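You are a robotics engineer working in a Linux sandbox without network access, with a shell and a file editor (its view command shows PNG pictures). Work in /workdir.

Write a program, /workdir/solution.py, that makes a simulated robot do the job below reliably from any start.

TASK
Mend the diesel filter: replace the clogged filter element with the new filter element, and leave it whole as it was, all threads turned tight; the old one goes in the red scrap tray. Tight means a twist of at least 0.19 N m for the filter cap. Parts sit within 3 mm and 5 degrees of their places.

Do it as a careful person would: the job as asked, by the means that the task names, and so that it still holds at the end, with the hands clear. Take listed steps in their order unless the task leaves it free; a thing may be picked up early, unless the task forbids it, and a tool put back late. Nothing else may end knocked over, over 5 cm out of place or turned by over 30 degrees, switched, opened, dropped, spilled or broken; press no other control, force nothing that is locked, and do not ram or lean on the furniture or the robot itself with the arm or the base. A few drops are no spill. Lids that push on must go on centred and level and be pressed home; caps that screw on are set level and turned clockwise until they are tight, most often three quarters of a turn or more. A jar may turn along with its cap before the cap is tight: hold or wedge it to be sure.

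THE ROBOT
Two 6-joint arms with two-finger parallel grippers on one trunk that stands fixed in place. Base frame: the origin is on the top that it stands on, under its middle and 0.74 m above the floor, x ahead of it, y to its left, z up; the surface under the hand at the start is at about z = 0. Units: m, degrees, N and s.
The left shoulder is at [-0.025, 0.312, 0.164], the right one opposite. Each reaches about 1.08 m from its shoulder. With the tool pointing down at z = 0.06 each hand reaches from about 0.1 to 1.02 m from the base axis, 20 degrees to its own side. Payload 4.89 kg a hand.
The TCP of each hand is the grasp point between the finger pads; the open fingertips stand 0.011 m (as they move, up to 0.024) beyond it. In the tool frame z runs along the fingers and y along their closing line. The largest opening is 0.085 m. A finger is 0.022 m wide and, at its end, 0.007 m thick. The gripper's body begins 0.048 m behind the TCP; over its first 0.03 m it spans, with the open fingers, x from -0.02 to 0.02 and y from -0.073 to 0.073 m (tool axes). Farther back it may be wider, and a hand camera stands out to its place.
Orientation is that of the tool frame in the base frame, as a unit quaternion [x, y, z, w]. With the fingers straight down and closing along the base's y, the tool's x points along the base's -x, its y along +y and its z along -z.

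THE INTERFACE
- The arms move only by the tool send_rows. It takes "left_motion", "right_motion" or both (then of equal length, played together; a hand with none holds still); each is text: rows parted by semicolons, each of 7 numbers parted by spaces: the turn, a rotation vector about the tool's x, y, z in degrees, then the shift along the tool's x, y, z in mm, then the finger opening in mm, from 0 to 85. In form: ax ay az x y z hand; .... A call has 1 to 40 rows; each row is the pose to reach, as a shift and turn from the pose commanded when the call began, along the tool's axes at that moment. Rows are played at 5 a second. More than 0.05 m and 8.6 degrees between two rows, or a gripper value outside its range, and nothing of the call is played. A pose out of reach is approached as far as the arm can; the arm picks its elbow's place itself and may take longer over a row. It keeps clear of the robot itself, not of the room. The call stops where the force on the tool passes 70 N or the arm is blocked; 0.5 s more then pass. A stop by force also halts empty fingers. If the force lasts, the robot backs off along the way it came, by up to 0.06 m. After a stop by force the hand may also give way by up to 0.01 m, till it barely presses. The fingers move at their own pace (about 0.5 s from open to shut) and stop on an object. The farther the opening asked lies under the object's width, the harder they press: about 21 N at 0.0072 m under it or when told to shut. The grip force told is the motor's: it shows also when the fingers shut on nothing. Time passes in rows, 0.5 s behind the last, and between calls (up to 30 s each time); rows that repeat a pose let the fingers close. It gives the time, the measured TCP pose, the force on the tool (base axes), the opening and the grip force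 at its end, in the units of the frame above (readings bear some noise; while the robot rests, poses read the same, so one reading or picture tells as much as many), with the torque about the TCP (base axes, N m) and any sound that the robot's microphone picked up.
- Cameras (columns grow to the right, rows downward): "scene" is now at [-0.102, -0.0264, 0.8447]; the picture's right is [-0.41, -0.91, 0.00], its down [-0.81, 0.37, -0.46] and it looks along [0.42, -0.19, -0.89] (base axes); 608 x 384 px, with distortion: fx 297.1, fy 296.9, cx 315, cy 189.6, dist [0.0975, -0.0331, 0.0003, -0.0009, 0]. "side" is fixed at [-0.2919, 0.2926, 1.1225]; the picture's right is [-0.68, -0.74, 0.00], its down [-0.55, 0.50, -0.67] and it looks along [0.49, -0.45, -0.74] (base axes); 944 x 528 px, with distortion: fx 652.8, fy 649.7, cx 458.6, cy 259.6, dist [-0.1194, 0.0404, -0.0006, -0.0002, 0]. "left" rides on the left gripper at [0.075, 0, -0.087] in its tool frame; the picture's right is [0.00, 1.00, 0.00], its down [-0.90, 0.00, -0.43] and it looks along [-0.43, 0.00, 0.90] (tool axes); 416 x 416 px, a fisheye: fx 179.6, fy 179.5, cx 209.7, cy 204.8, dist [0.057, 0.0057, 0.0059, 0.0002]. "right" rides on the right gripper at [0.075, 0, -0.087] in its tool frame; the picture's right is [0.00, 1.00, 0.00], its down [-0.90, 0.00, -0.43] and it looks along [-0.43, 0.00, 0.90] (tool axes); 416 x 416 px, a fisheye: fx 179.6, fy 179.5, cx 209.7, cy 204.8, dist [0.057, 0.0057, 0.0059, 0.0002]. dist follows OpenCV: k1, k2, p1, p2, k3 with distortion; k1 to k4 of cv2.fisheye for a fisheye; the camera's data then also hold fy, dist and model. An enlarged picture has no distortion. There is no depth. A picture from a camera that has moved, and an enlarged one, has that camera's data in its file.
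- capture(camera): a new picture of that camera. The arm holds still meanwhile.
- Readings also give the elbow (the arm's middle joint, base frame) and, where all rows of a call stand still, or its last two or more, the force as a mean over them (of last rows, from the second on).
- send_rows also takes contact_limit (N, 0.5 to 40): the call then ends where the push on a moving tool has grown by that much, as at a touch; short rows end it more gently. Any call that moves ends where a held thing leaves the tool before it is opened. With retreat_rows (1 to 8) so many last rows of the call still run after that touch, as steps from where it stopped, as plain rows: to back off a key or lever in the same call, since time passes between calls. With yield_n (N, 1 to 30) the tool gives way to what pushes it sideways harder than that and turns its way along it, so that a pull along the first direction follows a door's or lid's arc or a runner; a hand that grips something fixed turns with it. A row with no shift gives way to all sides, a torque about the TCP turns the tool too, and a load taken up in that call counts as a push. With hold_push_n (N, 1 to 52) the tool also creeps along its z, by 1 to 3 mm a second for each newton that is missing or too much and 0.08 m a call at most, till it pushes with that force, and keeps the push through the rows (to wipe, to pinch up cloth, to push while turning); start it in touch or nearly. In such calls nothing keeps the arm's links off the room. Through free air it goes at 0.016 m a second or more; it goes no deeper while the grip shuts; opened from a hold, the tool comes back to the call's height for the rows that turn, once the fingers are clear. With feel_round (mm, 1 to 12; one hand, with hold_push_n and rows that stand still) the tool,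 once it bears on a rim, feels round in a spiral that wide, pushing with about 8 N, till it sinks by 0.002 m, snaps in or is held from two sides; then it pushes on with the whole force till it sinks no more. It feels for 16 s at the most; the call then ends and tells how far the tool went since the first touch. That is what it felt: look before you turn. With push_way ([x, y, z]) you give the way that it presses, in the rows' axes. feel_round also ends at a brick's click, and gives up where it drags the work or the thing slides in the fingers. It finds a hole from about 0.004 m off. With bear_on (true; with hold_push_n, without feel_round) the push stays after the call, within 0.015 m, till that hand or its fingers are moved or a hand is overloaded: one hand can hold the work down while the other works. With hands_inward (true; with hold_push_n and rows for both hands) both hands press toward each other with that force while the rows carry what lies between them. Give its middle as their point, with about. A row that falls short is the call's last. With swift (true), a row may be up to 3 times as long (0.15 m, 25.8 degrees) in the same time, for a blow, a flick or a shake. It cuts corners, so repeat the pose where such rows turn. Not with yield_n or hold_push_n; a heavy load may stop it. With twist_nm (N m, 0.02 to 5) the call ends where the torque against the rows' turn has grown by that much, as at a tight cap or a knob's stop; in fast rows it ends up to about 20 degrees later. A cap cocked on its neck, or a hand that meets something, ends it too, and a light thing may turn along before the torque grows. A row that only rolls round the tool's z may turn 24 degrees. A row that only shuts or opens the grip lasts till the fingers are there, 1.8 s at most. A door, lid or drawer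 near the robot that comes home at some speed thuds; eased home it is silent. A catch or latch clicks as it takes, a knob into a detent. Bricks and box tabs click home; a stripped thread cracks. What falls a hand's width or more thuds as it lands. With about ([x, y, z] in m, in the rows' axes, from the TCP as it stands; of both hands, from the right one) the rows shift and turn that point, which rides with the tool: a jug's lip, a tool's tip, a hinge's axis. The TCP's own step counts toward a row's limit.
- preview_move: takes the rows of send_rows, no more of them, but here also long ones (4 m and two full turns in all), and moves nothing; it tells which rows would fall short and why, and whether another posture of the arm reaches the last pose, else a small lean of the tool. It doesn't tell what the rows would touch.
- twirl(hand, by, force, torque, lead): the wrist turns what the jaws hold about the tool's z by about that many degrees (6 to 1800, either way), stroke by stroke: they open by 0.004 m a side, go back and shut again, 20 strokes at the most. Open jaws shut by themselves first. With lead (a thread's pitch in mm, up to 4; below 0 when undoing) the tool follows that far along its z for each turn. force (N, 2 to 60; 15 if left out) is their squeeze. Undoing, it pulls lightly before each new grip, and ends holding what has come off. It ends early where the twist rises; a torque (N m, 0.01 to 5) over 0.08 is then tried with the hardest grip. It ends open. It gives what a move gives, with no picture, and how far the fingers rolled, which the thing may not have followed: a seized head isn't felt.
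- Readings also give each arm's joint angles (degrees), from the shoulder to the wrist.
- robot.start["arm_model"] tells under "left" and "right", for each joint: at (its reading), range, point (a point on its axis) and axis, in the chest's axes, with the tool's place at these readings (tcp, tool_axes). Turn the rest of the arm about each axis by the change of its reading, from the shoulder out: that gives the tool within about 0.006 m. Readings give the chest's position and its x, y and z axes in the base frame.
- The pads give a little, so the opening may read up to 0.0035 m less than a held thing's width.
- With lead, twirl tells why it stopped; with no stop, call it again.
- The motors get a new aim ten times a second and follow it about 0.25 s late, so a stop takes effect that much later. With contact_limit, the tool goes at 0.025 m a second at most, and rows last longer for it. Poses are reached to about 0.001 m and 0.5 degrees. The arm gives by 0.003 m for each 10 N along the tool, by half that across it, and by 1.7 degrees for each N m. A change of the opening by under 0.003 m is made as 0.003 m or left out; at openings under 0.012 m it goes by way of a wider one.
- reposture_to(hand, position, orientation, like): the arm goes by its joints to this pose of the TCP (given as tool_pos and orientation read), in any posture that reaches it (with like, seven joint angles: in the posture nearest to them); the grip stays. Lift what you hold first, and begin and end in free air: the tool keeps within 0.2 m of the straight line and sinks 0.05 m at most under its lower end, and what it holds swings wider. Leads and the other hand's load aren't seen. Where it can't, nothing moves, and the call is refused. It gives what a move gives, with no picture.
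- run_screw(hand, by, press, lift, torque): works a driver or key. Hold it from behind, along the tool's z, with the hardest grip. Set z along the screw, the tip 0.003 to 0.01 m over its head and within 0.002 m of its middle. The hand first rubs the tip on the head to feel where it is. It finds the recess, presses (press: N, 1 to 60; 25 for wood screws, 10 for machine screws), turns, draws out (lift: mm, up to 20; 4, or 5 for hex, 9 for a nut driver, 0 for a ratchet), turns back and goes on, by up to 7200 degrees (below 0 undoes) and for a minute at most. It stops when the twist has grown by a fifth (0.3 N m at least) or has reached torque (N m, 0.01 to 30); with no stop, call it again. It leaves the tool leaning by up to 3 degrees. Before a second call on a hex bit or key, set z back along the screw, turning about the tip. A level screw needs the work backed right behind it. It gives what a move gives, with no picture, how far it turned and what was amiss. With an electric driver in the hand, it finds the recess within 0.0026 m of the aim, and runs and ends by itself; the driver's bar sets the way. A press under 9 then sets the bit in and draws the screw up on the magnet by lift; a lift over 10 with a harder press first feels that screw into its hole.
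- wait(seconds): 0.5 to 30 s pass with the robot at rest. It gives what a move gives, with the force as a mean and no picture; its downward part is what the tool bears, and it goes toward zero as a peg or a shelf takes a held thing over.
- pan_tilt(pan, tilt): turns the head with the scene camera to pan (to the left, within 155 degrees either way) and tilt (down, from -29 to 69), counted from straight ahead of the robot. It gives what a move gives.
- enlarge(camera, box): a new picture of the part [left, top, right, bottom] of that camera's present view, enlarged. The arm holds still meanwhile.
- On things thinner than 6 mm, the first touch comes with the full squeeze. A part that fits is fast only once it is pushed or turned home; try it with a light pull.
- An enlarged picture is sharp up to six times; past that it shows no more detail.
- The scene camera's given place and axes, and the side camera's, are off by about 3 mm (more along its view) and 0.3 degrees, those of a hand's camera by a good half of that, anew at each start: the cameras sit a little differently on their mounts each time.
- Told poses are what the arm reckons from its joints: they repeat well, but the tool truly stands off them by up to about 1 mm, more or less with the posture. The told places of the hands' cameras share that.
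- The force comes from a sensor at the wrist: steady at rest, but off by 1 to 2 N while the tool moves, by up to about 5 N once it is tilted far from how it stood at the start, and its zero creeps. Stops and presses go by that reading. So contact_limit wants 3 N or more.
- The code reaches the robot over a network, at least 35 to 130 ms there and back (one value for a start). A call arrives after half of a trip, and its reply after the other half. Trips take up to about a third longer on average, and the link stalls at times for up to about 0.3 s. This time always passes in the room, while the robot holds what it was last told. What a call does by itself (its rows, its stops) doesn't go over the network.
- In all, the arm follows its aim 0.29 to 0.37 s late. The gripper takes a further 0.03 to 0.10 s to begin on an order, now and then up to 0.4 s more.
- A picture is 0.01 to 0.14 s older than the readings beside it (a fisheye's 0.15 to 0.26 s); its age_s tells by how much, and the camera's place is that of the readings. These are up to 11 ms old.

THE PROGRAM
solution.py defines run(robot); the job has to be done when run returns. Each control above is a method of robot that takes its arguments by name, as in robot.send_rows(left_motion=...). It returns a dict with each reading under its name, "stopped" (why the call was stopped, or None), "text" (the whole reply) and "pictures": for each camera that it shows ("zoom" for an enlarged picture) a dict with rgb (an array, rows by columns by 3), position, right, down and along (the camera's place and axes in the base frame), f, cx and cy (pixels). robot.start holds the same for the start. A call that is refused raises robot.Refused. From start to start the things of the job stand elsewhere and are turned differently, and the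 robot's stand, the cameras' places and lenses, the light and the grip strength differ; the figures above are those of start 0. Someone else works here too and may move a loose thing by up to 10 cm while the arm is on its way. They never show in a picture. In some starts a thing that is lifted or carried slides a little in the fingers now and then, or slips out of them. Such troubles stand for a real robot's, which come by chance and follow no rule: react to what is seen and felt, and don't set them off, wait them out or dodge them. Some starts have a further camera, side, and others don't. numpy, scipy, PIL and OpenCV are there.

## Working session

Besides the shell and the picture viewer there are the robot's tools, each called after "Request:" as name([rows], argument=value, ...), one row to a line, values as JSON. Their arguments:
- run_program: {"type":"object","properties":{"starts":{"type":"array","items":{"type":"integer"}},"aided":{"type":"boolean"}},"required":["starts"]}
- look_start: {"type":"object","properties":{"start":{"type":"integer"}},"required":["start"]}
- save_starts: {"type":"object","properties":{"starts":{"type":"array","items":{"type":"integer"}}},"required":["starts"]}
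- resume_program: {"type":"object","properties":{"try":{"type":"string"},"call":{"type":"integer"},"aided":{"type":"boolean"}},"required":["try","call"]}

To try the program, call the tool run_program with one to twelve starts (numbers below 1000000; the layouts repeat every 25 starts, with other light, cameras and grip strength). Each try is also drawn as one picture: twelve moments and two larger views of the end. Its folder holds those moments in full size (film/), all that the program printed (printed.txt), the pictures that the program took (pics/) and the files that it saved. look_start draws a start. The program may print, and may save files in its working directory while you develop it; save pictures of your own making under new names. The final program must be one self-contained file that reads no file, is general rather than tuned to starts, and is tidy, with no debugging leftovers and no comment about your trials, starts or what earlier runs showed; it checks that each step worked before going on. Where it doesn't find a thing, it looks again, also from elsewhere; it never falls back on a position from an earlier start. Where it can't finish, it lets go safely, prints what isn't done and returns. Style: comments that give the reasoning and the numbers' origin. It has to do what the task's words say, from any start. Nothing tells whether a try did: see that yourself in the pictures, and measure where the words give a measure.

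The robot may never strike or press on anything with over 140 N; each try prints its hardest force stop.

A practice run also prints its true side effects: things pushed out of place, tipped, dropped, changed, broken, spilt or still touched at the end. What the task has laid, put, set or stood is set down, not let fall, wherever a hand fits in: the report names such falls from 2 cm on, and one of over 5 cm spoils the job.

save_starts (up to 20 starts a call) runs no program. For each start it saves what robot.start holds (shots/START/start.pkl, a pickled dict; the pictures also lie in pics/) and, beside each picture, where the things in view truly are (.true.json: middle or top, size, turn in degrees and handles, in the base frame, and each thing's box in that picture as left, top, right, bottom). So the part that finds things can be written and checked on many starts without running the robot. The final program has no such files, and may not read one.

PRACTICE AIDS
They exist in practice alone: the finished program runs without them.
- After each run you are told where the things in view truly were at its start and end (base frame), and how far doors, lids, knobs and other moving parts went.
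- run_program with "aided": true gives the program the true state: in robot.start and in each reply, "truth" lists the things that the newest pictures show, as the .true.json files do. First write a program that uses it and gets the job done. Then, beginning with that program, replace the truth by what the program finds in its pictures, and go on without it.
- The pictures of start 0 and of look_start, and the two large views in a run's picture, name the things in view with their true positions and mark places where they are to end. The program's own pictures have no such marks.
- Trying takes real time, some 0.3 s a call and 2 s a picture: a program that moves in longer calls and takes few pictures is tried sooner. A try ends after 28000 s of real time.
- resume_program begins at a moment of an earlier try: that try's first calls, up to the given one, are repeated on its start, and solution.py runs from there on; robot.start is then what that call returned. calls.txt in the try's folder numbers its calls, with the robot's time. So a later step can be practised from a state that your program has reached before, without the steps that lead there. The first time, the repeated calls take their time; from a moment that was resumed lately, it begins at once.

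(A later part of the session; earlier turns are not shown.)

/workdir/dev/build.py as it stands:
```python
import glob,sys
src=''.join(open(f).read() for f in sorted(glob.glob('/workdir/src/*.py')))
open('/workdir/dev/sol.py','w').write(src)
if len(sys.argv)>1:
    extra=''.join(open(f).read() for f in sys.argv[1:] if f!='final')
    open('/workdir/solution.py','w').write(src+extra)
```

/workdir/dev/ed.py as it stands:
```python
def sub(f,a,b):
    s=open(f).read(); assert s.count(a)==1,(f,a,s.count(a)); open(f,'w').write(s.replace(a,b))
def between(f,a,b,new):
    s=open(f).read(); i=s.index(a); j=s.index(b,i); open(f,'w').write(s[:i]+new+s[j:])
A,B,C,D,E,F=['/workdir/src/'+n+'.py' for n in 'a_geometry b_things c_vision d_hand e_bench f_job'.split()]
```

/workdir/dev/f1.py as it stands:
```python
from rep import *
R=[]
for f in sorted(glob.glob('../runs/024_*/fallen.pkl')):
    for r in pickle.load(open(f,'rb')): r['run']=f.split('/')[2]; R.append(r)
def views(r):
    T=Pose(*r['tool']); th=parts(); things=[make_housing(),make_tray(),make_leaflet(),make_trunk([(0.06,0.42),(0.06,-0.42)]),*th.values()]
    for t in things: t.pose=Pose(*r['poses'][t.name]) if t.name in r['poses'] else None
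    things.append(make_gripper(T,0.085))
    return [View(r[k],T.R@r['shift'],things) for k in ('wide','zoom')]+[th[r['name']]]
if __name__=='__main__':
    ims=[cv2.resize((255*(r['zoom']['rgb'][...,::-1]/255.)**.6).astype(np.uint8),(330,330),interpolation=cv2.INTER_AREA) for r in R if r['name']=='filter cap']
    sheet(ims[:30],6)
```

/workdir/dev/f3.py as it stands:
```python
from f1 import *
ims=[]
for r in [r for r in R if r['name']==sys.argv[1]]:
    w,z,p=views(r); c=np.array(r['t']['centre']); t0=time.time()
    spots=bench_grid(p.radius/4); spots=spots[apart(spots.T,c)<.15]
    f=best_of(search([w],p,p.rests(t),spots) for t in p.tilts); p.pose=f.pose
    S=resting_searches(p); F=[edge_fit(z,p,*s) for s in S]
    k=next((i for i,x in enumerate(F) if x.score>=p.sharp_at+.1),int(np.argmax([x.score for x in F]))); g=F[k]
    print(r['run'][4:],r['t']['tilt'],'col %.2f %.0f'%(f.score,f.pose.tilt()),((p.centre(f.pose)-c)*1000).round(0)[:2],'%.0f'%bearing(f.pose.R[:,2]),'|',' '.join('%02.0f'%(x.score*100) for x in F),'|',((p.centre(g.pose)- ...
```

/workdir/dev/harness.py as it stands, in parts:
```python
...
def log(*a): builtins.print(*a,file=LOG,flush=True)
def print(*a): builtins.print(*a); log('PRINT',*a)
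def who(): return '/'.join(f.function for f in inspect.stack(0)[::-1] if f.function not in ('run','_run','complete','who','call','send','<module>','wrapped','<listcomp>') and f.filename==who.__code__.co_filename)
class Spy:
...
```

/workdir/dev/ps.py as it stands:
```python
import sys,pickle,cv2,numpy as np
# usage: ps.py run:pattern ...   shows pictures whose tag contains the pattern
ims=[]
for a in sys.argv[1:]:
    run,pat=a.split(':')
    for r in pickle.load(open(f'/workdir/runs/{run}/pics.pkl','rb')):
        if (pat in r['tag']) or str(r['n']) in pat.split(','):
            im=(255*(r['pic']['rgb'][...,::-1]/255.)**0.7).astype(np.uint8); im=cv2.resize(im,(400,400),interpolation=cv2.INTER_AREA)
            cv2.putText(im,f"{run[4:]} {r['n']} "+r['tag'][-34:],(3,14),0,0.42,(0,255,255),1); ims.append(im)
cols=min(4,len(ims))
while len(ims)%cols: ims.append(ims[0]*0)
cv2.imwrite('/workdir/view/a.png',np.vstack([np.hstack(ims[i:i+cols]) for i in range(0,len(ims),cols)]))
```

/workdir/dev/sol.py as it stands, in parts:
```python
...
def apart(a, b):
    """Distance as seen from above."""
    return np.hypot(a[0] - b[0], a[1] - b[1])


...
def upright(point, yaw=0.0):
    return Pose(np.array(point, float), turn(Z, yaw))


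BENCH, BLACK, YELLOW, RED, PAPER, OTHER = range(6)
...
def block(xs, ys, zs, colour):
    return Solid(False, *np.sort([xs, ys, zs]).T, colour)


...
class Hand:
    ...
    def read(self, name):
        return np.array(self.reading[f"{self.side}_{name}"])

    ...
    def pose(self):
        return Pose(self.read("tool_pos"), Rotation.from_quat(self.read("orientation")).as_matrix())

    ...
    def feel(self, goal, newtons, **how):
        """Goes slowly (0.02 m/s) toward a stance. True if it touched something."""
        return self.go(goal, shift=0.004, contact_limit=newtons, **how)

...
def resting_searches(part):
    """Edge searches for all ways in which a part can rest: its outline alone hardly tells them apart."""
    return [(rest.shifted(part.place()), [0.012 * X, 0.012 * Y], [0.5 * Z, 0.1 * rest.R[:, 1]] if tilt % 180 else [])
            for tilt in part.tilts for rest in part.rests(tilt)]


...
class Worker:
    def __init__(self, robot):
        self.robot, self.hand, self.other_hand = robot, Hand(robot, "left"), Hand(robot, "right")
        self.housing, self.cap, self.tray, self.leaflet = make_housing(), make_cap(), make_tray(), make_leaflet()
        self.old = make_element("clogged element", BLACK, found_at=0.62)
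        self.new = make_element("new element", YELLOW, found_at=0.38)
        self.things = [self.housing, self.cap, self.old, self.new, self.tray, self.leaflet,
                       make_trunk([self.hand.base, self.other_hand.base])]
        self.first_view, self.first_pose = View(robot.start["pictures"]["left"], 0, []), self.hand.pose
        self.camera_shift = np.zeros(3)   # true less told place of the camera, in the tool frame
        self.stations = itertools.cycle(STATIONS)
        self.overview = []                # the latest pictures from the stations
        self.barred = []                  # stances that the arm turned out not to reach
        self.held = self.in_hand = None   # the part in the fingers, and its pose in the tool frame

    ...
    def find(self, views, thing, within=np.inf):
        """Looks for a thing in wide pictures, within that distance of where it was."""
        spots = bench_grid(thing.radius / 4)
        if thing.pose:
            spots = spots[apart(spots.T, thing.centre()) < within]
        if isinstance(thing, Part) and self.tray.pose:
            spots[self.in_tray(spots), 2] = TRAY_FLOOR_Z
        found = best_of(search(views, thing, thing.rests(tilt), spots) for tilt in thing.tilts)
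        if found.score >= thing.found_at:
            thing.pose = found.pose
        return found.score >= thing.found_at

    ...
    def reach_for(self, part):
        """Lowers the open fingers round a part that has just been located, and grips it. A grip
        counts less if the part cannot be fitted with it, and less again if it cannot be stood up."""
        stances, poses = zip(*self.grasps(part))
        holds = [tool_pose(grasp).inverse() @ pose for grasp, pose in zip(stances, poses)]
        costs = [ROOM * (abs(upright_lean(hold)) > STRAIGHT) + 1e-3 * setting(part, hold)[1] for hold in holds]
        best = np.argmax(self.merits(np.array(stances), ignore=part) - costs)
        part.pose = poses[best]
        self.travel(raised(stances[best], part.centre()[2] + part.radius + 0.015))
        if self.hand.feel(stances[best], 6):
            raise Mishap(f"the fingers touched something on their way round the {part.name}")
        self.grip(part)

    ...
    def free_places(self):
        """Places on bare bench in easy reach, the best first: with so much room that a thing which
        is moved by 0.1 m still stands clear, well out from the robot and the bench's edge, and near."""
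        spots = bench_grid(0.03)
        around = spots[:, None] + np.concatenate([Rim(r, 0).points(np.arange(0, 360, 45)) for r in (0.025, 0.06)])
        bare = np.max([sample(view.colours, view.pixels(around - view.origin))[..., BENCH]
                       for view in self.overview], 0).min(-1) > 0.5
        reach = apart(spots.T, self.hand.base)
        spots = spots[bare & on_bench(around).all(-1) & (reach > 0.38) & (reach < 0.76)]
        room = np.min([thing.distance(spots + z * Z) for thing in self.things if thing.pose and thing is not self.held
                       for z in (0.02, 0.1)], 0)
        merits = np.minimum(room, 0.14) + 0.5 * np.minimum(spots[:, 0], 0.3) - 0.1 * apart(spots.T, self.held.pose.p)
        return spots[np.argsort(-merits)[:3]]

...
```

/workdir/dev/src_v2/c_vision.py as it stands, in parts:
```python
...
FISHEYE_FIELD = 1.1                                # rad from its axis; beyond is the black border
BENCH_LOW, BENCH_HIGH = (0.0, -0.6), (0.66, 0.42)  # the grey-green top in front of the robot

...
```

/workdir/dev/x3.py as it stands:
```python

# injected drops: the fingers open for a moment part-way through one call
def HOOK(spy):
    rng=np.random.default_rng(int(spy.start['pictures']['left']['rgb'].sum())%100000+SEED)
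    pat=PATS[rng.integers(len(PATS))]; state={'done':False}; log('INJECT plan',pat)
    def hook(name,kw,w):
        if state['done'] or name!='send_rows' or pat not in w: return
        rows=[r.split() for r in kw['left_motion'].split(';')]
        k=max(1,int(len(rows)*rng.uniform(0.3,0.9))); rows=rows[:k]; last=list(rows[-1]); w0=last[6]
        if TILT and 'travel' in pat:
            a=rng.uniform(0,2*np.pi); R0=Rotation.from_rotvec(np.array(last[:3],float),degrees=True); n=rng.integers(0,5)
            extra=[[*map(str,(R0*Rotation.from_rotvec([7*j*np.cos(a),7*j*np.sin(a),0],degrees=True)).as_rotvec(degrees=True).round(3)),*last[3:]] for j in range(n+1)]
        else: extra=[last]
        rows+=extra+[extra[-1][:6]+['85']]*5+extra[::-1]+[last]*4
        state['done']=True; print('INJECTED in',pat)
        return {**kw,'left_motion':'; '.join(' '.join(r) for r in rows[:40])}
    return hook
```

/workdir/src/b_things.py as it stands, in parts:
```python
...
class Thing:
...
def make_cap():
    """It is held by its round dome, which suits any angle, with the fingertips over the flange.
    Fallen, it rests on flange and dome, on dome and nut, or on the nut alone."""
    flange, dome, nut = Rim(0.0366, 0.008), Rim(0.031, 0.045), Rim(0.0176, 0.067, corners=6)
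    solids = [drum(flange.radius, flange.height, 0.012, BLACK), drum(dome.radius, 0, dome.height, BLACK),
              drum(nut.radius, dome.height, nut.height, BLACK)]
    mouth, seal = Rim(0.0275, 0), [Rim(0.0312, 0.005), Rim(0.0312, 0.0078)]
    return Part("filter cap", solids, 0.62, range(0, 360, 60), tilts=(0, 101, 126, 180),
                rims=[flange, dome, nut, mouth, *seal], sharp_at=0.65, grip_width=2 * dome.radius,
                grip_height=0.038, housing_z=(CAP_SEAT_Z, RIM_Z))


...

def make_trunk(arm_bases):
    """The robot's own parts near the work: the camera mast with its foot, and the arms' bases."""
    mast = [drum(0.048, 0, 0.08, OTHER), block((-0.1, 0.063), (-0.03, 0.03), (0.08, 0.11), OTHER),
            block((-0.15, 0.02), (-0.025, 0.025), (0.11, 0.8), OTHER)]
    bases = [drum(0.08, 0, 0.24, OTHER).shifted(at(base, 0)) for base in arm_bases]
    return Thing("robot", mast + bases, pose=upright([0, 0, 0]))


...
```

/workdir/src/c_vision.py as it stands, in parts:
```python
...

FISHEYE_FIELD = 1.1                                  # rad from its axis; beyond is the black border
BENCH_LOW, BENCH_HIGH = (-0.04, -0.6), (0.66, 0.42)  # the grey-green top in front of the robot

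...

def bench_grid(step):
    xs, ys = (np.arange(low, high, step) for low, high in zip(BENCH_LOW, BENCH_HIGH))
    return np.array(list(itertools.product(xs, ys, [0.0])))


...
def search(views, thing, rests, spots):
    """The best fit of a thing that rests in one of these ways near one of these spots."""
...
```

```bash
cd /workdir && PYTHONPATH=dev python3 - <<'EOF'
from ed import *
sub(E,"[0.5 * Z, 0.1 * rest.R[:, 1]] if","[0.5 * Z] if")
sub(B,"(0, 101, 126, 180)","(0, 102, 125, 180)")
EOF
cd dev && export OMP_NUM_THREADS=1 && sed -i "s/if r\['name'\]==sys.argv\[1\]\]:/if r['name']==sys.argv[1]][int(sys.argv[2])::2]:/" f3.py && (timeout 570 python3 f3.py 'filter cap' 0 > f3a.txt 2>&1 &  sleep 2; timeout 560 python3 f3.py 'filter cap' 1 > f3b.txt 2>&1; wait); cat f3a.txt f3b.txt | sort
```

```text
start0 105 col 0.87 102 [ 0. -1.] 46 | 46 83 83 47 47 52 47 83 82 48 47 48 48 46 | [0.  0.1] 106 46 17s
start0 105 col 0.88 102 [ 0. -1.] 46 | 49 84 84 44 50 49 48 85 84 50 50 46 48 46 | [-0.  -0.5] 106 46 15s
start0 105 col 0.88 102 [ 0. -1.] 46 | 50 84 85 47 51 46 48 84 84 49 53 46 49 47 | [-0.4 -0.7] 106 46 16s
start1 126 col 0.78 125 [-1. 15.] 44 | 55 81 61 64 50 59 68 81 64 56 45 81 81 56 | [-0.8  0.8] 127 -53 17s
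start1 126 col 0.81 125 [ 1. 13.] 39 | 56 82 64 63 46 59 70 82 49 50 48 82 82 55 | [-0.3  0.6] 127 -53 16s
start1 126 col 0.82 125 [ 1. -1.] -54 | 48 50 49 47 43 47 58 76 46 47 47 67 76 45 | [ 0.8 -0.6] 125 -54 17s
start10 100 col 0.89 102 [-0. -2.] 50 | 46 78 79 49 51 58 49 58 64 53 57 51 51 43 | [-1.1 -0.7] 101 53 16s
start10 100 col 0.89 102 [-1. -1.] 52 | 47 78 78 45 47 59 48 47 75 52 58 50 49 43 | [-1.   0.2] 101 53 16s
start10 100 col 0.90 102 [ 4. -1.] 54 | 51 61 77 50 60 64 53 47 52 50 48 50 47 51 | [-0.2 -0.1] 101 53 15s
start11 126 col 0.90 125 [ 3. -1.] 43 | 47 66 59 45 47 47 51 84 84 84 50 69 46 53 | [-0.2 -0.7] 126 48 17s
start11 126 col 0.91 125 [-1. -0.] 47 | 53 85 66 53 52 43 49 84 84 84 52 00 52 53 | [-0.7 -0.6] 126 47 17s
start11 126 col 0.91 125 [-2. -1.] 53 | 53 85 65 52 52 59 56 85 85 85 54 65 56 53 | [-1.2 -0.9] 126 48 17s
start14 126 col 0.87 125 [ 2. -3.] -13 | 40 56 46 45 47 44 48 80 46 46 45 44 80 45 | [ 0.1 -0.6] 125 -15 17s
start14 126 col 0.90 125 [-2. -2.] -21 | 50 72 48 55 57 55 84 83 83 56 54 49 83 54 | [-1.3  0.1] 125 -15 16s
start14 126 col 0.91 125 [-10.   9.] 90 | 57 79 48 62 59 53 86 85 85 56 61 47 85 58 | [0.1 0.5] 123 -14 16s
start2 0 col 0.95 0 [ 1. -2.] 0 | 79 45 45 45 42 42 49 50 48 56 50 39 28 49 | [-0.9  0.8] 0 0 18s
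start2 0 col 0.96 0 [ 18. -23.] 0 | 80 51 51 46 47 42 44 54 51 53 43 48 49 53 | [ 11.7 -13.1] 0 0 15s
start2 0 col 0.96 0 [-3.  0.] 0 | 74 49 45 47 53 53 43 54 52 47 32 46 47 51 | [-0.5  0.7] 0 0 15s
start3 126 col 0.86 125 [-1. -0.] 82 | 45 48 84 84 55 53 57 51 84 84 47 50 49 46 | [-0.3 -1.3] 126 86 17s
start3 126 col 0.87 125 [-1. -1.] 86 | 46 49 84 84 56 53 56 51 83 83 45 50 50 48 | [-0.1 -1.2] 126 86 17s
start3 126 col 0.89 125 [ 0. -0.] 93 | 54 45 82 82 46 52 56 81 82 81 57 46 54 56 | [ 0.4 -1.9] 127 86 13s
start36 126 col 0.84 125 [0. 2.] 44 | 45 33 45 50 48 49 49 78 78 54 51 48 50 45 | [1.1 1.7] 125 43 17s
start36 126 col 0.85 125 [ 4. -1.] 43 | 45 54 55 49 47 47 52 80 80 46 48 45 49 43 | [ 2.3 -0.1] 125 43 16s
start36 126 col 0.92 125 [-0.  0.] 44 | 53 84 66 63 58 61 60 84 84 84 50 00 60 58 | [-0.1 -0.9] 126 43 17s
start4 126 col 0.86 125 [-2. -2.] 64 | 45 82 58 59 52 49 48 53 82 83 42 49 52 51 | [-1.  -1.7] 126 64 18s
start4 126 col 0.87 125 [-2. -1.] 65 | 48 83 59 61 53 49 49 83 83 83 44 48 51 52 | [-0.8 -1.9] 126 64 17s
start4 126 col 0.91 125 [ 2. -3.] 56 | 51 52 65 85 45 49 51 85 84 85 44 47 47 55 | [-1.  -1.5] 127 65 18s
start6 180 col 0.94 180 [ 1. -1.] 0 | 66 59 48 54 49 53 62 70 72 67 69 49 49 86 | [0.7 0.4] 180 -0 17s
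start6 180 col 0.94 180 [-1.  0.] 0 | 63 60 46 58 61 59 50 65 71 54 54 65 66 85 | [-0.1  0.7] 180 0 17s
start6 180 col 0.95 180 [-1.  0.] 0 | 62 58 46 61 58 57 50 60 67 55 53 63 64 85 | [-0.3  0.6] 180 0 16s
start7 101 col 0.89 102 [ 1. -1.] 77 | 51 49 83 83 50 55 50 44 83 83 48 49 46 46 | [ 0.3 -1.1] 102 77 14s
start7 101 col 0.92 102 [-1. -1.] 76 | 48 45 80 80 46 62 42 47 47 79 43 43 46 45 | [ 0.1 -0.8] 101 77 14s
start7 101 col 0.92 102 [-1. -1.] 78 | 53 44 78 79 42 61 42 45 47 41 51 40 45 46 | [ 0.5 -0.8] 101 77 14s
start8 101 col 0.86 102 [-1.  1.] 2 | 48 82 36 55 38 42 43 61 42 46 48 50 46 49 | [-0.2 -0.1] 101 3 17s
start8 101 col 0.89 102 [-1. -1.] 4 | 49 82 83 54 63 53 83 62 47 48 58 47 51 48 | [-1.4 -0.2] 102 3 12s
start8 101 col 0.90 102 [-2. -1.] 4 | 49 82 83 53 63 50 82 65 46 48 59 46 52 49 | [-1.4 -0.3] 102 3 15s
```

```bash
cd /workdir && PYTHONPATH=dev python3 - <<'EOF'
from ed import *
sub(B,'''def make_trunk(''','''def make_clutter():
    """Room to keep out of: cans and bottles stand at the bench's far corners, more lies behind it."""
    corners = [block((0.55, 1), ys, (0, 0.23), OTHER) for ys in ((0.33, 1), (-0.53, -1))]
    return Thing("clutter", [*corners, block((0.77, 1), (-1, 1), (0, 0.27), OTHER)], pose=upright([0, 0, 0]))


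def make_trunk(''')
sub(E,"self.tray, self.leaflet,\n","self.tray, self.leaflet, make_clutter(),\n")
sub(C,'''def bench_grid(step):
    xs, ys = (np.arange(low, high, step) for''','''def bench_grid(step, margin=0.0):
    xs, ys = (np.arange(low - margin, high + margin, step) for''')
sub(C,"(-0.04, -0.6), (0.66, 0.42)  #","(0.0, -0.6), (0.66, 0.42)  #")
sub(C,"FISHEYE_FIELD = 1.1                                  #","FISHEYE_FIELD = 1.1                                #")
sub(E,'''        spots = bench_grid(thing.radius / 4)
''','''        rolls = isinstance(thing, Part)
        spots = bench_grid(thing.radius / 4, margin=0.08 if rolls else 0)
''')
sub(E,"        if isinstance(thing, Part) and self.tray.pose:","        if rolls and self.tray.pose:")
sub(E,'''        if self.hand.feel(stances[best], 6):
''','''        if self.hand.feel(stances[best], 6):
            self.barred.append(stances[best])
''')
between(E,'''        """Places on bare bench''','''        spots = bench_grid(0.03)''','''        """Places on bare bench in easy reach, the best first: with so much room that a thing which
        is moved by 0.1 m still stands clear, far from the bench's front and back edges, and near."""
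''')
sub(E,'''        merits = np.minimum(room, 0.14) + 0.5 * np.minimum(spots[:, 0], 0.3) - 0.1 * apart(spots.T, self.held.pose.p)
''','''        off_middle = np.abs(spots[:, 0] - np.clip(spots[:, 0], 0.3, 0.45))
        merits = np.minimum(room, 0.14) - 0.5 * off_middle - 0.1 * apart(spots.T, self.held.pose.p)
''')
sub('dev/harness.py',"'<listcomp>')","'<listcomp>','<genexpr>','best_of')")
EOF
cat > dev/p.py <<'EOF'

SEED=0; TILT=True
PATS=['take_off_cap/lift/rise','take_off_cap/set_aside/put/carry_over/travel','screw_on_cap/fit/put/carry_over/travel','take_off_cap/set_aside/put/travel']
EOF
python3 dev/build.py dev/harness.py dev/x3.py dev/p.py
```

```text
(no output)
```

Request:
run_program(starts=[0,5,9,15,16,17,18,19,26,28,29,31], aided=true)

```text
start 0: the program ran to its end; ended at 412 s after 196 calls; force stops 0; side effects: none; picture: runs/025_start0/film.png
truly, at the start (base frame, m): new filter element middle [0.268, -0.026, 0.043], turned 129.0 degrees; filter cap middle [0.21, -0.18, 0.111], turned -90.0 degrees; red scrap tray top [0.311, -0.354, 0.004], turned -108.0 degrees; sealed diesel additive bottle middle [0.6, -0.68, 0.11], turned -70.0 degrees; leaflet middle [0.534, -0.264, 0.133], turned -83.0 degrees; silicone can middle [0.78, -0.55, 0.108], turned 69.0 degrees; scrap tray middle [0.311, -0.354, 0.013], turned -108.0 degrees
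truly, at the end (base frame, m): new filter element middle [0.21, -0.18, 0.073], turned 123.0 degrees; filter cap middle [0.21, -0.18, 0.111], turned 44.0 degrees; clogged filter element middle [0.312, -0.35, 0.047], turned -89.0 degrees; red scrap tray top [0.311, -0.354, 0.004], turned -108.0 degrees
INJECTED in take_off_cap/set_aside/put/carry_over/travel
Trying again: the filter cap is not in the fingers.
The cap is home, tightened with 0.64 N m.
The filter is mended.

start 5: the program ran to its end; ended at 352 s after 140 calls; force stops 0; side effects: none; picture: runs/025_start5/film.png
truly, at the start (base frame, m): new filter element middle [0.089, -0.033, 0.043], turned -173.0 degrees; filter cap middle [0.31, -0.08, 0.111], turned -90.0 degrees; red scrap tray top [0.209, -0.284, 0.004], turned -82.0 degrees; leaflet middle [0.598, -0.06, 0.133], turned -100.0 degrees; sealed diesel additive bottle middle [0.7, -0.58, 0.11], turned -70.0 degrees; scrap tray middle [0.209, -0.284, 0.013], turned -82.0 degrees
truly, at the end (base frame, m): new filter element middle [0.31, -0.08, 0.073], turned -159.0 degrees; filter cap middle [0.305, 0.496, 0.034], turned 79.0 degrees; clogged filter element middle [0.208, -0.288, 0.047], turned -108.0 degrees; red scrap tray top [0.209, -0.284, 0.004], turned -82.0 degrees; leaflet middle [0.598, -0.06, 0.133], turned -100.0 degrees; scrap tray middle [0.209, -0.284, 0.013], turned -82.0 degrees
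INJECTED in screw_on_cap/fit/put/carry_over/travel
Trying again: the filter cap is not in the fingers.
Stopped: no free way to [-0.07  0.09  0.12]. Not done: screwing the cap tight; taking the hand away.

start 9: the program ran to its end; ended at 320 s after 139 calls; force stops 0; side effects: none; picture: runs/025_start9/film.png
truly, at the start (base frame, m): new filter element middle [0.243, -0.046, 0.043], turned 33.0 degrees; filter cap middle [0.31, -0.18, 0.111], turned -90.0 degrees; red scrap tray top [0.225, -0.421, 0.004], turned -86.0 degrees; scrap tray middle [0.225, -0.421, 0.013], turned -86.0 degrees; leaflet middle [0.608, -0.273, 0.133], turned -89.0 degrees; sealed diesel additive bottle middle [0.7, -0.68, 0.11], turned -70.0 degrees
truly, at the end (base frame, m): new filter element middle [0.309, -0.179, 0.073], turned 31.0 degrees; filter cap middle [-0.014, 0.082, 0.032], turned 51.0 degrees; clogged filter element middle [0.24, -0.418, 0.047], turned -134.0 degrees; red scrap tray top [0.225, -0.421, 0.004], turned -86.0 degrees
Trying again: the arm did not arrive (it fell short).
INJECTED in screw_on_cap/fit/put/carry_over/travel
Trying again: the filter cap is not in the fingers.
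Stopped: no free way to [ 0.25 -0.22  0.36]. Not done: screwing the cap tight; taking the hand away.

start 15: the program ran to its end; ended at 533 s after 251 calls; force stops 0; side effects: none; picture: runs/025_start15/film.png
truly, at the start (base frame, m): new filter element middle [0.207, 0.155, 0.043], turned -126.0 degrees; filter cap middle [0.31, -0.08, 0.111], turned -90.0 degrees; red scrap tray top [0.403, -0.272, 0.004], turned -56.0 degrees; leaflet middle [0.647, -0.125, 0.133], turned -93.0 degrees; sealed diesel additive bottle middle [0.7, -0.58, 0.11], turned -70.0 degrees; scrap tray middle [0.403, -0.272, 0.013], turned -56.0 degrees; silicone can middle [0.88, -0.45, 0.108], turned 69.0 degrees; leaflet middle [0.941, 0.07, 0.133], turned 90.0 degrees
truly, at the end (base frame, m): new filter element middle [0.309, -0.08, 0.073], turned -123.0 degrees; filter cap middle [0.31, -0.08, 0.111], turned -13.0 degrees; clogged filter element middle [0.403, -0.276, 0.047], turned -95.0 degrees; red scrap tray top [0.403, -0.272, 0.004], turned -56.0 degrees; leaflet middle [0.647, -0.126, 0.133], turned -93.0 degrees
Trying again: the new element is not in the fingers.
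Trying again: the new element is not in the fingers.
INJECTED in screw_on_cap/fit/put/carry_over/travel
Trying again: the filter cap is not in the fingers.
The cap is home, tightened with 0.47 N m.
The filter is mended.

start 16: the program ran to its end; ended at 202 s after 66 calls; force stops 0; side effects: none; picture: runs/025_start16/film.png
truly, at the start (base frame, m): new filter element middle [0.205, -0.148, 0.043], turned 150.0 degrees; filter cap middle [0.31, -0.18, 0.111], turned -90.0 degrees; red scrap tray top [0.286, -0.436, 0.004], turned -64.0 degrees; scrap tray middle [0.286, -0.436, 0.013], turned -64.0 degrees; leaflet middle [0.493, -0.302, 0.133], turned -92.0 degrees; sealed diesel additive bottle middle [0.7, -0.68, 0.11], turned -70.0 degrees
truly, at the end (base frame, m): new filter element middle [0.205, -0.148, 0.043], turned 150.0 degrees; filter cap middle [0.456, 0.595, 0.032], turned -155.0 degrees; clogged filter element middle [0.31, -0.18, 0.073], turned -90.0 degrees; red scrap tray top [0.286, -0.436, 0.004], turned -64.0 degrees; leaflet middle [0.493, -0.302, 0.133], turned -92.0 degrees
INJECTED in take_off_cap/set_aside/put/carry_over/travel
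Trying again: the filter cap is not in the fingers.
Stopped: no free way to [-0.07  0.09  0.12]. Not done: taking off the cap; putting the clogged element in the scrap tray; fitting the new element; screwing the cap tight; taking the hand away.

start 17: the program ran to its end; ended at 444 s after 203 calls; force stops 0; side effects: none; picture: runs/025_start17/film.png
truly, at the start (base frame, m): new filter element middle [0.255, -0.087, 0.043], turned -43.0 degrees; filter cap middle [0.31, -0.18, 0.111], turned -90.0 degrees; red scrap tray top [0.278, -0.403, 0.004], turned -126.0 degrees; leaflet middle [0.599, -0.313, 0.133], turned -72.0 degrees; scrap tray middle [0.278, -0.403, 0.013], turned -126.0 degrees; sealed diesel additive bottle middle [0.7, -0.68, 0.11], turned -70.0 degrees
truly, at the end (base frame, m): new filter element middle [0.31, -0.181, 0.073], turned -41.0 degrees; filter cap middle [0.31, -0.18, 0.111], turned 132.0 degrees; clogged filter element middle [0.28, -0.406, 0.047], turned -101.0 degrees; red scrap tray top [0.278, -0.403, 0.004], turned -126.0 degrees
INJECTED in take_off_cap/set_aside/put/travel
Trying again: the filter cap is not in the fingers.
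The cap is home, tightened with 0.58 N m.
The filter is mended.

start 18: the program ran to its end; ended at 366 s after 174 calls; force stops 0; side effects: none; picture: runs/025_start18/film.png
truly, at the start (base frame, m): new filter element middle [0.072, -0.184, 0.043], turned 148.0 degrees; filter cap middle [0.21, -0.18, 0.111], turned -90.0 degrees; red scrap tray top [0.232, -0.375, 0.004], turned -113.0 degrees; sealed diesel additive bottle middle [0.6, -0.68, 0.11], turned -70.0 degrees; silicone can middle [0.78, -0.55, 0.108], turned 69.0 degrees; leaflet middle [0.537, -0.264, 0.133], turned -87.0 degrees; leaflet middle [0.841, -0.03, 0.133], turned 90.0 degrees; brake cleaner can middle [0.59, 0.37, 0.108], turned -112.0 degrees
truly, at the end (base frame, m): new filter element middle [0.21, -0.179, 0.073], turned 151.0 degrees; filter cap middle [0.21, -0.18, 0.111], turned 39.0 degrees; clogged filter element middle [0.233, -0.371, 0.047], turned -84.0 degrees; red scrap tray top [0.232, -0.375, 0.004], turned -113.0 degrees
INJECTED in take_off_cap/set_aside/put/carry_over/travel
Trying again: the filter cap is not in the fingers.
The cap is home, tightened with 0.63 N m.
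The filter is mended.

start 19: the program ran to its end; ended at 359 s after 177 calls; force stops 0; side effects: none; picture: runs/025_start19/film.png
truly, at the start (base frame, m): new filter element middle [0.142, -0.037, 0.043], turned -135.0 degrees; filter cap middle [0.31, -0.08, 0.111], turned -90.0 degrees; red scrap tray top [0.387, -0.295, 0.004], turned -58.0 degrees; leaflet middle [0.639, 0.016, 0.133], turned -90.0 degrees; sealed diesel additive bottle middle [0.7, -0.58, 0.11], turned -70.0 degrees; scrap tray middle [0.387, -0.295, 0.013], turned -58.0 degrees
truly, at the end (base frame, m): new filter element middle [0.31, -0.08, 0.073], turned -132.0 degrees; filter cap middle [0.31, -0.08, 0.111], turned 74.0 degrees; clogged filter element middle [0.388, -0.298, 0.047], turned -96.0 degrees; red scrap tray top [0.387, -0.295, 0.004], turned -58.0 degrees; leaflet middle [0.639, 0.016, 0.133], turned -90.0 degrees
INJECTED in take_off_cap/set_aside/put/carry_over/travel
Trying again: the filter cap is not in the fingers.
The cap is home, tightened with 0.63 N m.
The filter is mended.

start 26: the program ran to its end; ended at 339 s after 176 calls; force stops 0; side effects: none; picture: runs/025_start26/film.png
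truly, at the start (base frame, m): new filter element middle [0.249, 0.074, 0.043], turned -17.0 degrees; filter cap middle [0.31, -0.08, 0.111], turned -90.0 degrees; red scrap tray top [0.424, -0.291, 0.004], turned -100.0 degrees; leaflet middle [0.617, -0.003, 0.133], turned -88.0 degrees; scrap tray middle [0.424, -0.291, 0.013], turned -100.0 degrees; sealed diesel additive bottle middle [0.7, -0.58, 0.11], turned -70.0 degrees
truly, at the end (base frame, m): new filter element middle [0.31, -0.08, 0.073], turned -16.0 degrees; filter cap middle [0.31, -0.08, 0.111], turned -27.0 degrees; clogged filter element middle [0.426, -0.294, 0.047], turned -94.0 degrees; red scrap tray top [0.424, -0.291, 0.004], turned -100.0 degrees; leaflet middle [0.617, -0.003, 0.133], turned -88.0 degrees
INJECTED in take_off_cap/lift/rise
Trying again: the filter cap is not in the fingers.
The cap is home, tightened with 0.60 N m.
The filter is mended.

start 28: the program ran to its end; ended at 388 s after 187 calls; force stops 0; side effects: none; picture: runs/025_start28/film.png
truly, at the start (base frame, m): new filter element middle [0.248, -0.046, 0.043], turned -21.0 degrees; filter cap middle [0.31, -0.18, 0.111], turned -90.0 degrees; red scrap tray top [0.392, -0.386, 0.004], turned -111.0 degrees; scrap tray middle [0.392, -0.386, 0.013], turned -111.0 degrees; leaflet middle [0.604, -0.23, 0.133], turned -88.0 degrees; sealed diesel additive bottle middle [0.7, -0.68, 0.11], turned -70.0 degrees
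truly, at the end (base frame, m): new filter element middle [0.31, -0.181, 0.073], turned -23.0 degrees; filter cap middle [0.31, -0.18, 0.111], turned -114.0 degrees; clogged filter element middle [0.415, -0.349, 0.029], turned -112.0 degrees; red scrap tray top [0.392, -0.386, 0.004], turned -111.0 degrees
Trying again: the clogged element is not in the fingers.
INJECTED in screw_on_cap/fit/put/carry_over/travel
Trying again: the filter cap is not in the fingers.
The cap is home, tightened with 0.54 N m.
The filter is mended.

start 29: the program ran to its end; ended at 236 s after 109 calls; force stops 0; side effects: none; picture: runs/025_start29/film.png
truly, at the start (base frame, m): new filter element middle [0.237, 0.093, 0.043], turned -14.0 degrees; filter cap middle [0.31, -0.18, 0.111], turned -90.0 degrees; red scrap tray top [0.336, -0.394, 0.004], turned -56.0 degrees; sealed diesel additive bottle middle [0.7, -0.68, 0.11], turned -70.0 degrees; leaflet middle [0.556, -0.277, 0.133], turned -86.0 degrees; scrap tray middle [0.336, -0.394, 0.013], turned -56.0 degrees
truly, at the end (base frame, m): new filter element middle [0.309, -0.181, 0.073], turned -9.0 degrees; filter cap middle [0.421, -0.168, 0.032], turned 4.0 degrees; clogged filter element middle [0.336, -0.397, 0.047], turned -98.0 degrees; red scrap tray top [0.336, -0.394, 0.004], turned -56.0 degrees; leaflet middle [0.557, -0.277, 0.133], turned -86.0 degrees; scrap tray middle [0.336, -0.394, 0.013], turned -56.0 degrees
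INJECTED in screw_on_cap/fit/put/carry_over/travel
Trying again: the filter cap is not in the fingers.
Stopped: the hand cannot get to [ 0.42 -0.17  0.03]. Not done: screwing the cap tight; taking the hand away.

start 31: the program ran to its end; ended at 466 s after 216 calls; force stops 0; side effects: none; picture: runs/025_start31/film.png
truly, at the start (base frame, m): new filter element middle [0.159, -0.069, 0.043], turned -126.0 degrees; filter cap middle [0.26, -0.13, 0.111], turned -90.0 degrees; red scrap tray top [0.331, -0.33, 0.004], turned -78.0 degrees; leaflet middle [0.565, -0.252, 0.133], turned -80.0 degrees; sealed diesel additive bottle middle [0.65, -0.63, 0.11], turned -70.0 degrees; scrap tray middle [0.331, -0.33, 0.013], turned -78.0 degrees; leaflet middle [0.891, 0.02, 0.133], turned 90.0 degrees
truly, at the end (base frame, m): new filter element middle [0.26, -0.131, 0.073], turned -130.0 degrees; filter cap middle [0.26, -0.13, 0.111], turned 162.0 degrees; clogged filter element middle [0.33, -0.334, 0.047], turned -94.0 degrees; red scrap tray top [0.331, -0.33, 0.004], turned -78.0 degrees
INJECTED in screw_on_cap/fit/put/carry_over/travel
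Trying again: the filter cap is not in the fingers.
The cap is home, tightened with 0.53 N m.
The filter is mended.
```

```bash
cd /workdir && cat > dev/drops.py <<'EOF'
import glob,re,sys
n=0
for f in sorted(glob.glob('runs/0*/log.txt')):
    if int(f[5:8])<int(sys.argv[1]): continue
    L=open(f).read().split('\n'); n+=1
    for i,l in enumerate(L):
        if l.startswith('PRINT') and 'not in the fingers' in l and not any('INJECTED' in x for x in L[i-3:i]):
            prev=L[i-1].split(' yaw')[0]; nxt=next((x for x in L[i:] if 'true tilt' in x),'')
            m=re.search(r'\[([^\]]*)\] tilt \S+ err \[([^\]]*)\] true tilt (\S+)',nxt)
            t=[round(float(a)-float(b)/1000,3) for a,b in zip(m.group(1).split(),m.group(2).split())] if m else None
            print(f[5:-8],prev,'->',t,m and m.group(3))
print(n)
EOF
python3 dev/drops.py 12
```

```text
017_start1 93 screw_on_cap/fit/lift/rise/go t 184.1 [0.1198, -0.1799, 0.1377] -> None None
017_start13 98 fit_new_element/fit/lift/rise/go t 203.2 [0.0603, -0.1797, 0.1371] -> [0.06, -0.181, 0.043] 0
017_start13 122 fit_new_element/fit/lift/rise/go t 243.4 [0.0605, -0.1792, 0.1444] -> [0.061, -0.178, 0.043] 0
017_start14 160 screw_on_cap/fit/lift/rise/go t 330.2 [0.21, 0.0307, 0.1509] -> None None
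017_start30 56 scrap_old_element/lift/rise/go t 125.8 [0.3102, -0.0801, 0.2248] -> None None
022_start1 78 fit_new_element/fit/lift/rise/go t 164.8 [0.2152, 0.1653, 0.2246] -> [0.203, 0.163, 0.043] 0
022_start1 87 fit_new_element/fit/lift/rise/go t 177.4 [0.2033, 0.1635, 0.1591] -> [0.202, 0.164, 0.043] 0
022_start27 56 scrap_old_element/lift/rise/go t 132.0 [0.3098, -0.1792, 0.1839] -> [0.31, -0.181, 0.073] 0
022_start27 101 screw_on_cap/fit/lift/rise/go t 217.4 [0.3797, 0.0601, 0.1261] -> [0.384, 0.151, 0.034] 0
022_start30 82 fit_new_element/fit/set_aside/put/carry_over/travel/go t 181.3 [0.2308, 0.0934, 0.2095] -> [0.183, 0.078, 0.043] 0
023_start2 60 scrap_old_element/lift/rise/go t 151.4 [0.3094, -0.1795, 0.2242] -> [0.311, -0.179, 0.073] 0
024_start14 81 tumble/travel/go t 191.6 [0.2596, 0.0595, 0.1504] -> None None
025_start15 76 fit_new_element/fit/lift/rise/go t 165.7 [0.2065, 0.1551, 0.1557] -> [0.205, 0.155, 0.043] 0
025_start15 85 fit_new_element/fit/lift/rise/go t 179.2 [0.2056, 0.1552, 0.1584] -> [0.205, 0.155, 0.043] 0
025_start28 58 scrap_old_element/carry_over/travel/go t 135.9 [0.3898, -0.3784, 0.1855] -> [0.415, -0.349, 0.029] 90
74
```

```bash
cd /workdir && grep -A60 "INJECTED" runs/025_start9/log.txt | grep -v "tilt 102.0\|tilt 180.0\|tilt 0.0" | cut -c1-170 | sed 's/screw_on_cap\///'; echo; grep -A60 "INJECTED" runs/025_start29/log.txt | grep -v "tilt 102.0\|tilt 180.0\|tilt 0.0" | cut -c1-170 | sed 's/screw_on_cap\///'; python3 dev/ps.py 025_start9:130,131,132,133,134,135,136,137 025_start29:104,105,106,107 025_start5:screw_on_cap/locate/survey
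```

```text
PRINT INJECTED in fit/put/carry_over/travel
121 fit/put/carry_over/travel/go t 260.7 [0.3333, -0.1196, 0.1819] yaw -155 lean -0.8 j7 -104.9 F [0.4, 0.1, 0.2] M 0.0 w 0.0471  
PRINT Trying again: the filter cap is not in the fingers.
122 let_go/release/grip t 262.6 [0.3333, -0.1196, 0.1819] yaw -155 lean -0.8 j7 -104.9 F [0.6, -0.1, -0.1] M 0.0 w 0.0851  
123 let_go/rise/go t 263.9 [0.3332, -0.1201, 0.2004] yaw -155 lean -0.8 j7 -104.9 F [0.5, -0.4, -0.2] M -0.02 w 0.0851  
124 locate/hover/travel/go t 265.9 [0.3334, -0.12, 0.1168] yaw -120 lean -0.0 j7 -69.9 F [0.3, -0.2, 0.1] M 0.0 w 0.0851  
      SEARCH locate/find | filter cap 0.10 [ 0.3195 -0.1123  0.0336] tilt 125.0 err [ 333.5 -194.3    1.6] true tilt 120 1.9s
126 locate/survey/travel/go t 273.2 [0.3798, 0.0208, 0.2437] yaw -34 lean -0.1 j7 2.0 F [0.5, -0.4, 0.3] M -0.01 w 0.0851  
127 locate/survey/travel/go t 276.3 [0.4201, 0.1489, 0.3609] yaw 45 lean -0.4 j7 64.6 F [0.5, -0.2, -0.2] M -0.01 w 0.0851  
129 locate/survey/travel/go t 278.6 [0.3605, 0.05, 0.3798] yaw 0 lean 0.3 j7 34.8 F [0.5, 0.5, -0.3] M -0.01 w 0.0851  
      SEARCH locate/survey/find | filter cap 0.76 [-0.0687  0.3592  0.0336] tilt 125.0 err [-54.7 277.2   1.6] true tilt 120 4.6s
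131 locate/hover/travel/go t 295.1 [-0.0661, 0.2382, 0.1164] yaw 2 lean -0.3 j7 89.8 F [0.5, 0.0, 0.0] M 0.01 w 0.0851  
      SEARCH locate/find | filter cap 0.72 [-0.025   0.0932  0.0336] tilt 125.0 err [-11.   11.2   1.6] true tilt 120 1.1s
133 locate/hover/travel/go t 300.7 [-0.0252, 0.0923, 0.1169] yaw -51 lean -7.8 j7 33.2 F [0.5, 0.3, 0.0] M -0.03 w 0.0851  
      SEARCH locate/find | filter cap 0.84 [-0.0161  0.0827  0.0336] tilt 125.0 err [-2.1  0.7  1.6] true tilt 120 1.4s
      EDGE locate/measure | filter cap 0.66 [-0.0135  0.0805  0.0327] tilt 108.7 err [ 0.5 -1.5  0.7] true tilt 120 1.2s
      EDGE locate/measure | filter cap 0.53 [-0.0174  0.0794  0.0327] tilt 90.3 err [-3.4 -2.6  0.7] true tilt 120 0.9s
      EDGE locate/measure | filter cap 0.57 [-0.0234  0.086   0.0327] tilt 102.2 err [-9.4  4.   0.7] true tilt 120 1.0s
      EDGE locate/measure | filter cap 0.57 [-0.0265  0.0781  0.0327] tilt 96.9 err [-12.5  -3.9   0.7] true tilt 120 0.8s
      EDGE locate/measure | filter cap 0.81 [-0.0159  0.0818  0.0327] tilt 121.1 err [-1.9 -0.2  0.7] true tilt 120 1.2s
136 locate/hover/travel/go t 313.9 [-0.0155, 0.0818, 0.1173] yaw -130 lean -8.0 j7 -54.8 F [0.5, 0.6, -0.4] M -0.01 w 0.0851  
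      SEARCH locate/find | filter cap 0.58 [-0.0072  0.0738  0.0336] tilt 125.0 err [ 6.8 -8.2  1.6] true tilt 120 1.1s
PRINT Stopped: no free way to [ 0.25 -0.22  0.36]. Not done: screwing the cap tight; taking the hand away.
138 let_go/release/grip t 318.2 [-0.0155, 0.0818, 0.1173] yaw -130 lean -8.0 j7 -54.7 F [0.8, 0.7, 0.0] M -0.02 w 0.0851  
139 let_go/rise/go t 320.3 [-0.0156, 0.082, 0.1997] yaw -130 lean -8.0 j7 -54.8 F [1.0, 0.4, -0.1] M -0.02 w 0.0851  

PRINT INJECTED in fit/put/carry_over/travel
95 fit/put/carry_over/travel/go t 201.9 [0.3937, 0.0, 0.1816] yaw 89 lean 0.0 j7 126.2 F [-0.2, 0.0, 0.0] M 0.0 w 0.0473  ['heard: thud']
PRINT Trying again: the filter cap is not in the fingers.
96 let_go/release/grip t 203.6 [0.3937, -0.0001, 0.1815] yaw 89 lean -0.4 j7 126.4 F [-0.4, 0.0, 0.3] M -0.02 w 0.0853  
97 let_go/rise/go t 204.9 [0.3938, -0.0001, 0.1995] yaw 89 lean 0.0 j7 126.2 F [-0.6, 0.3, 0.1] M -0.02 w 0.0853  
98 locate/hover/travel/go t 206.4 [0.3938, -0.0, 0.117] yaw 93 lean -0.5 j7 129.8 F [-0.5, 0.0, 0.3] M -0.02 w 0.0853  
      SEARCH locate/find | filter cap 0.88 [ 0.4239 -0.1608  0.0336] tilt 125.0 err [2.9 7.2 1.6] true tilt 126 1.3s
100 locate/hover/travel/go t 212.0 [0.4236, -0.1608, 0.1175] yaw 93 lean 0.1 j7 140.3 F [0.0, 0.6, 0.8] M 0.0 w 0.0853  
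      SEARCH locate/find | filter cap 0.85 [ 0.4174 -0.1802  0.0336] tilt 125.0 err [ -3.6 -12.2   1.6] true tilt 126 1.1s
102 locate/hover/travel/go t 216.8 [0.4178, -0.1796, 0.117] yaw 62 lean 0.1 j7 109.7 F [0.1, 0.3, 0.7] M -0.02 w 0.0853  
      SEARCH locate/find | filter cap 0.87 [ 0.4222 -0.1705  0.0336] tilt 125.0 err [ 1.2 -2.5  1.6] true tilt 126 1.0s
      EDGE locate/measure | filter cap 0.46 [ 0.4283 -0.1786  0.0327] tilt 109.5 err [  7.3 -10.6   0.7] true tilt 126 1.2s
      EDGE locate/measure | filter cap 0.79 [ 0.4206 -0.1693  0.0327] tilt 126.7 err [-0.4 -1.3  0.7] true tilt 126 1.3s
105 locate/hover/travel/go t 225.9 [0.4207, -0.1698, 0.1172] yaw -7 lean 0.2 j7 40.0 F [-0.3, -0.1, 0.4] M -0.01 w 0.0853  
      SEARCH locate/find | filter cap 0.83 [ 0.4206 -0.1689  0.0336] tilt 125.0 err [-0.4 -0.9  1.6] true tilt 126 1.2s
      EDGE locate/measure | filter cap 0.49 [ 0.4312 -0.1722  0.0327] tilt 101.6 err [10.2 -4.2  0.7] true tilt 126 1.1s
      EDGE locate/measure | filter cap 0.53 [ 0.4177 -0.1543  0.0327] tilt 102.4 err [-3.3 13.7  0.7] true tilt 126 1.2s
      EDGE locate/measure | filter cap 0.79 [ 0.42   -0.1682  0.0327] tilt 125.6 err [-1.  -0.2  0.7] true tilt 126 0.9s
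PRINT Stopped: the hand cannot get to [ 0.42 -0.17  0.03]. Not done: screwing the cap tight; taking the hand away.
108 let_go/release/grip t 234.2 [0.4206, -0.1698, 0.1171] yaw -7 lean 0.2 j7 40.0 F [-0.5, -0.4, 0.1] M -0.01 w 0.0853  
109 let_go/rise/go t 236.3 [0.4201, -0.1697, 0.1999] yaw -7 lean 0.2 j7 40.0 F [-0.8, 0.3, -0.1] M -0.02 w 0.0853  
```

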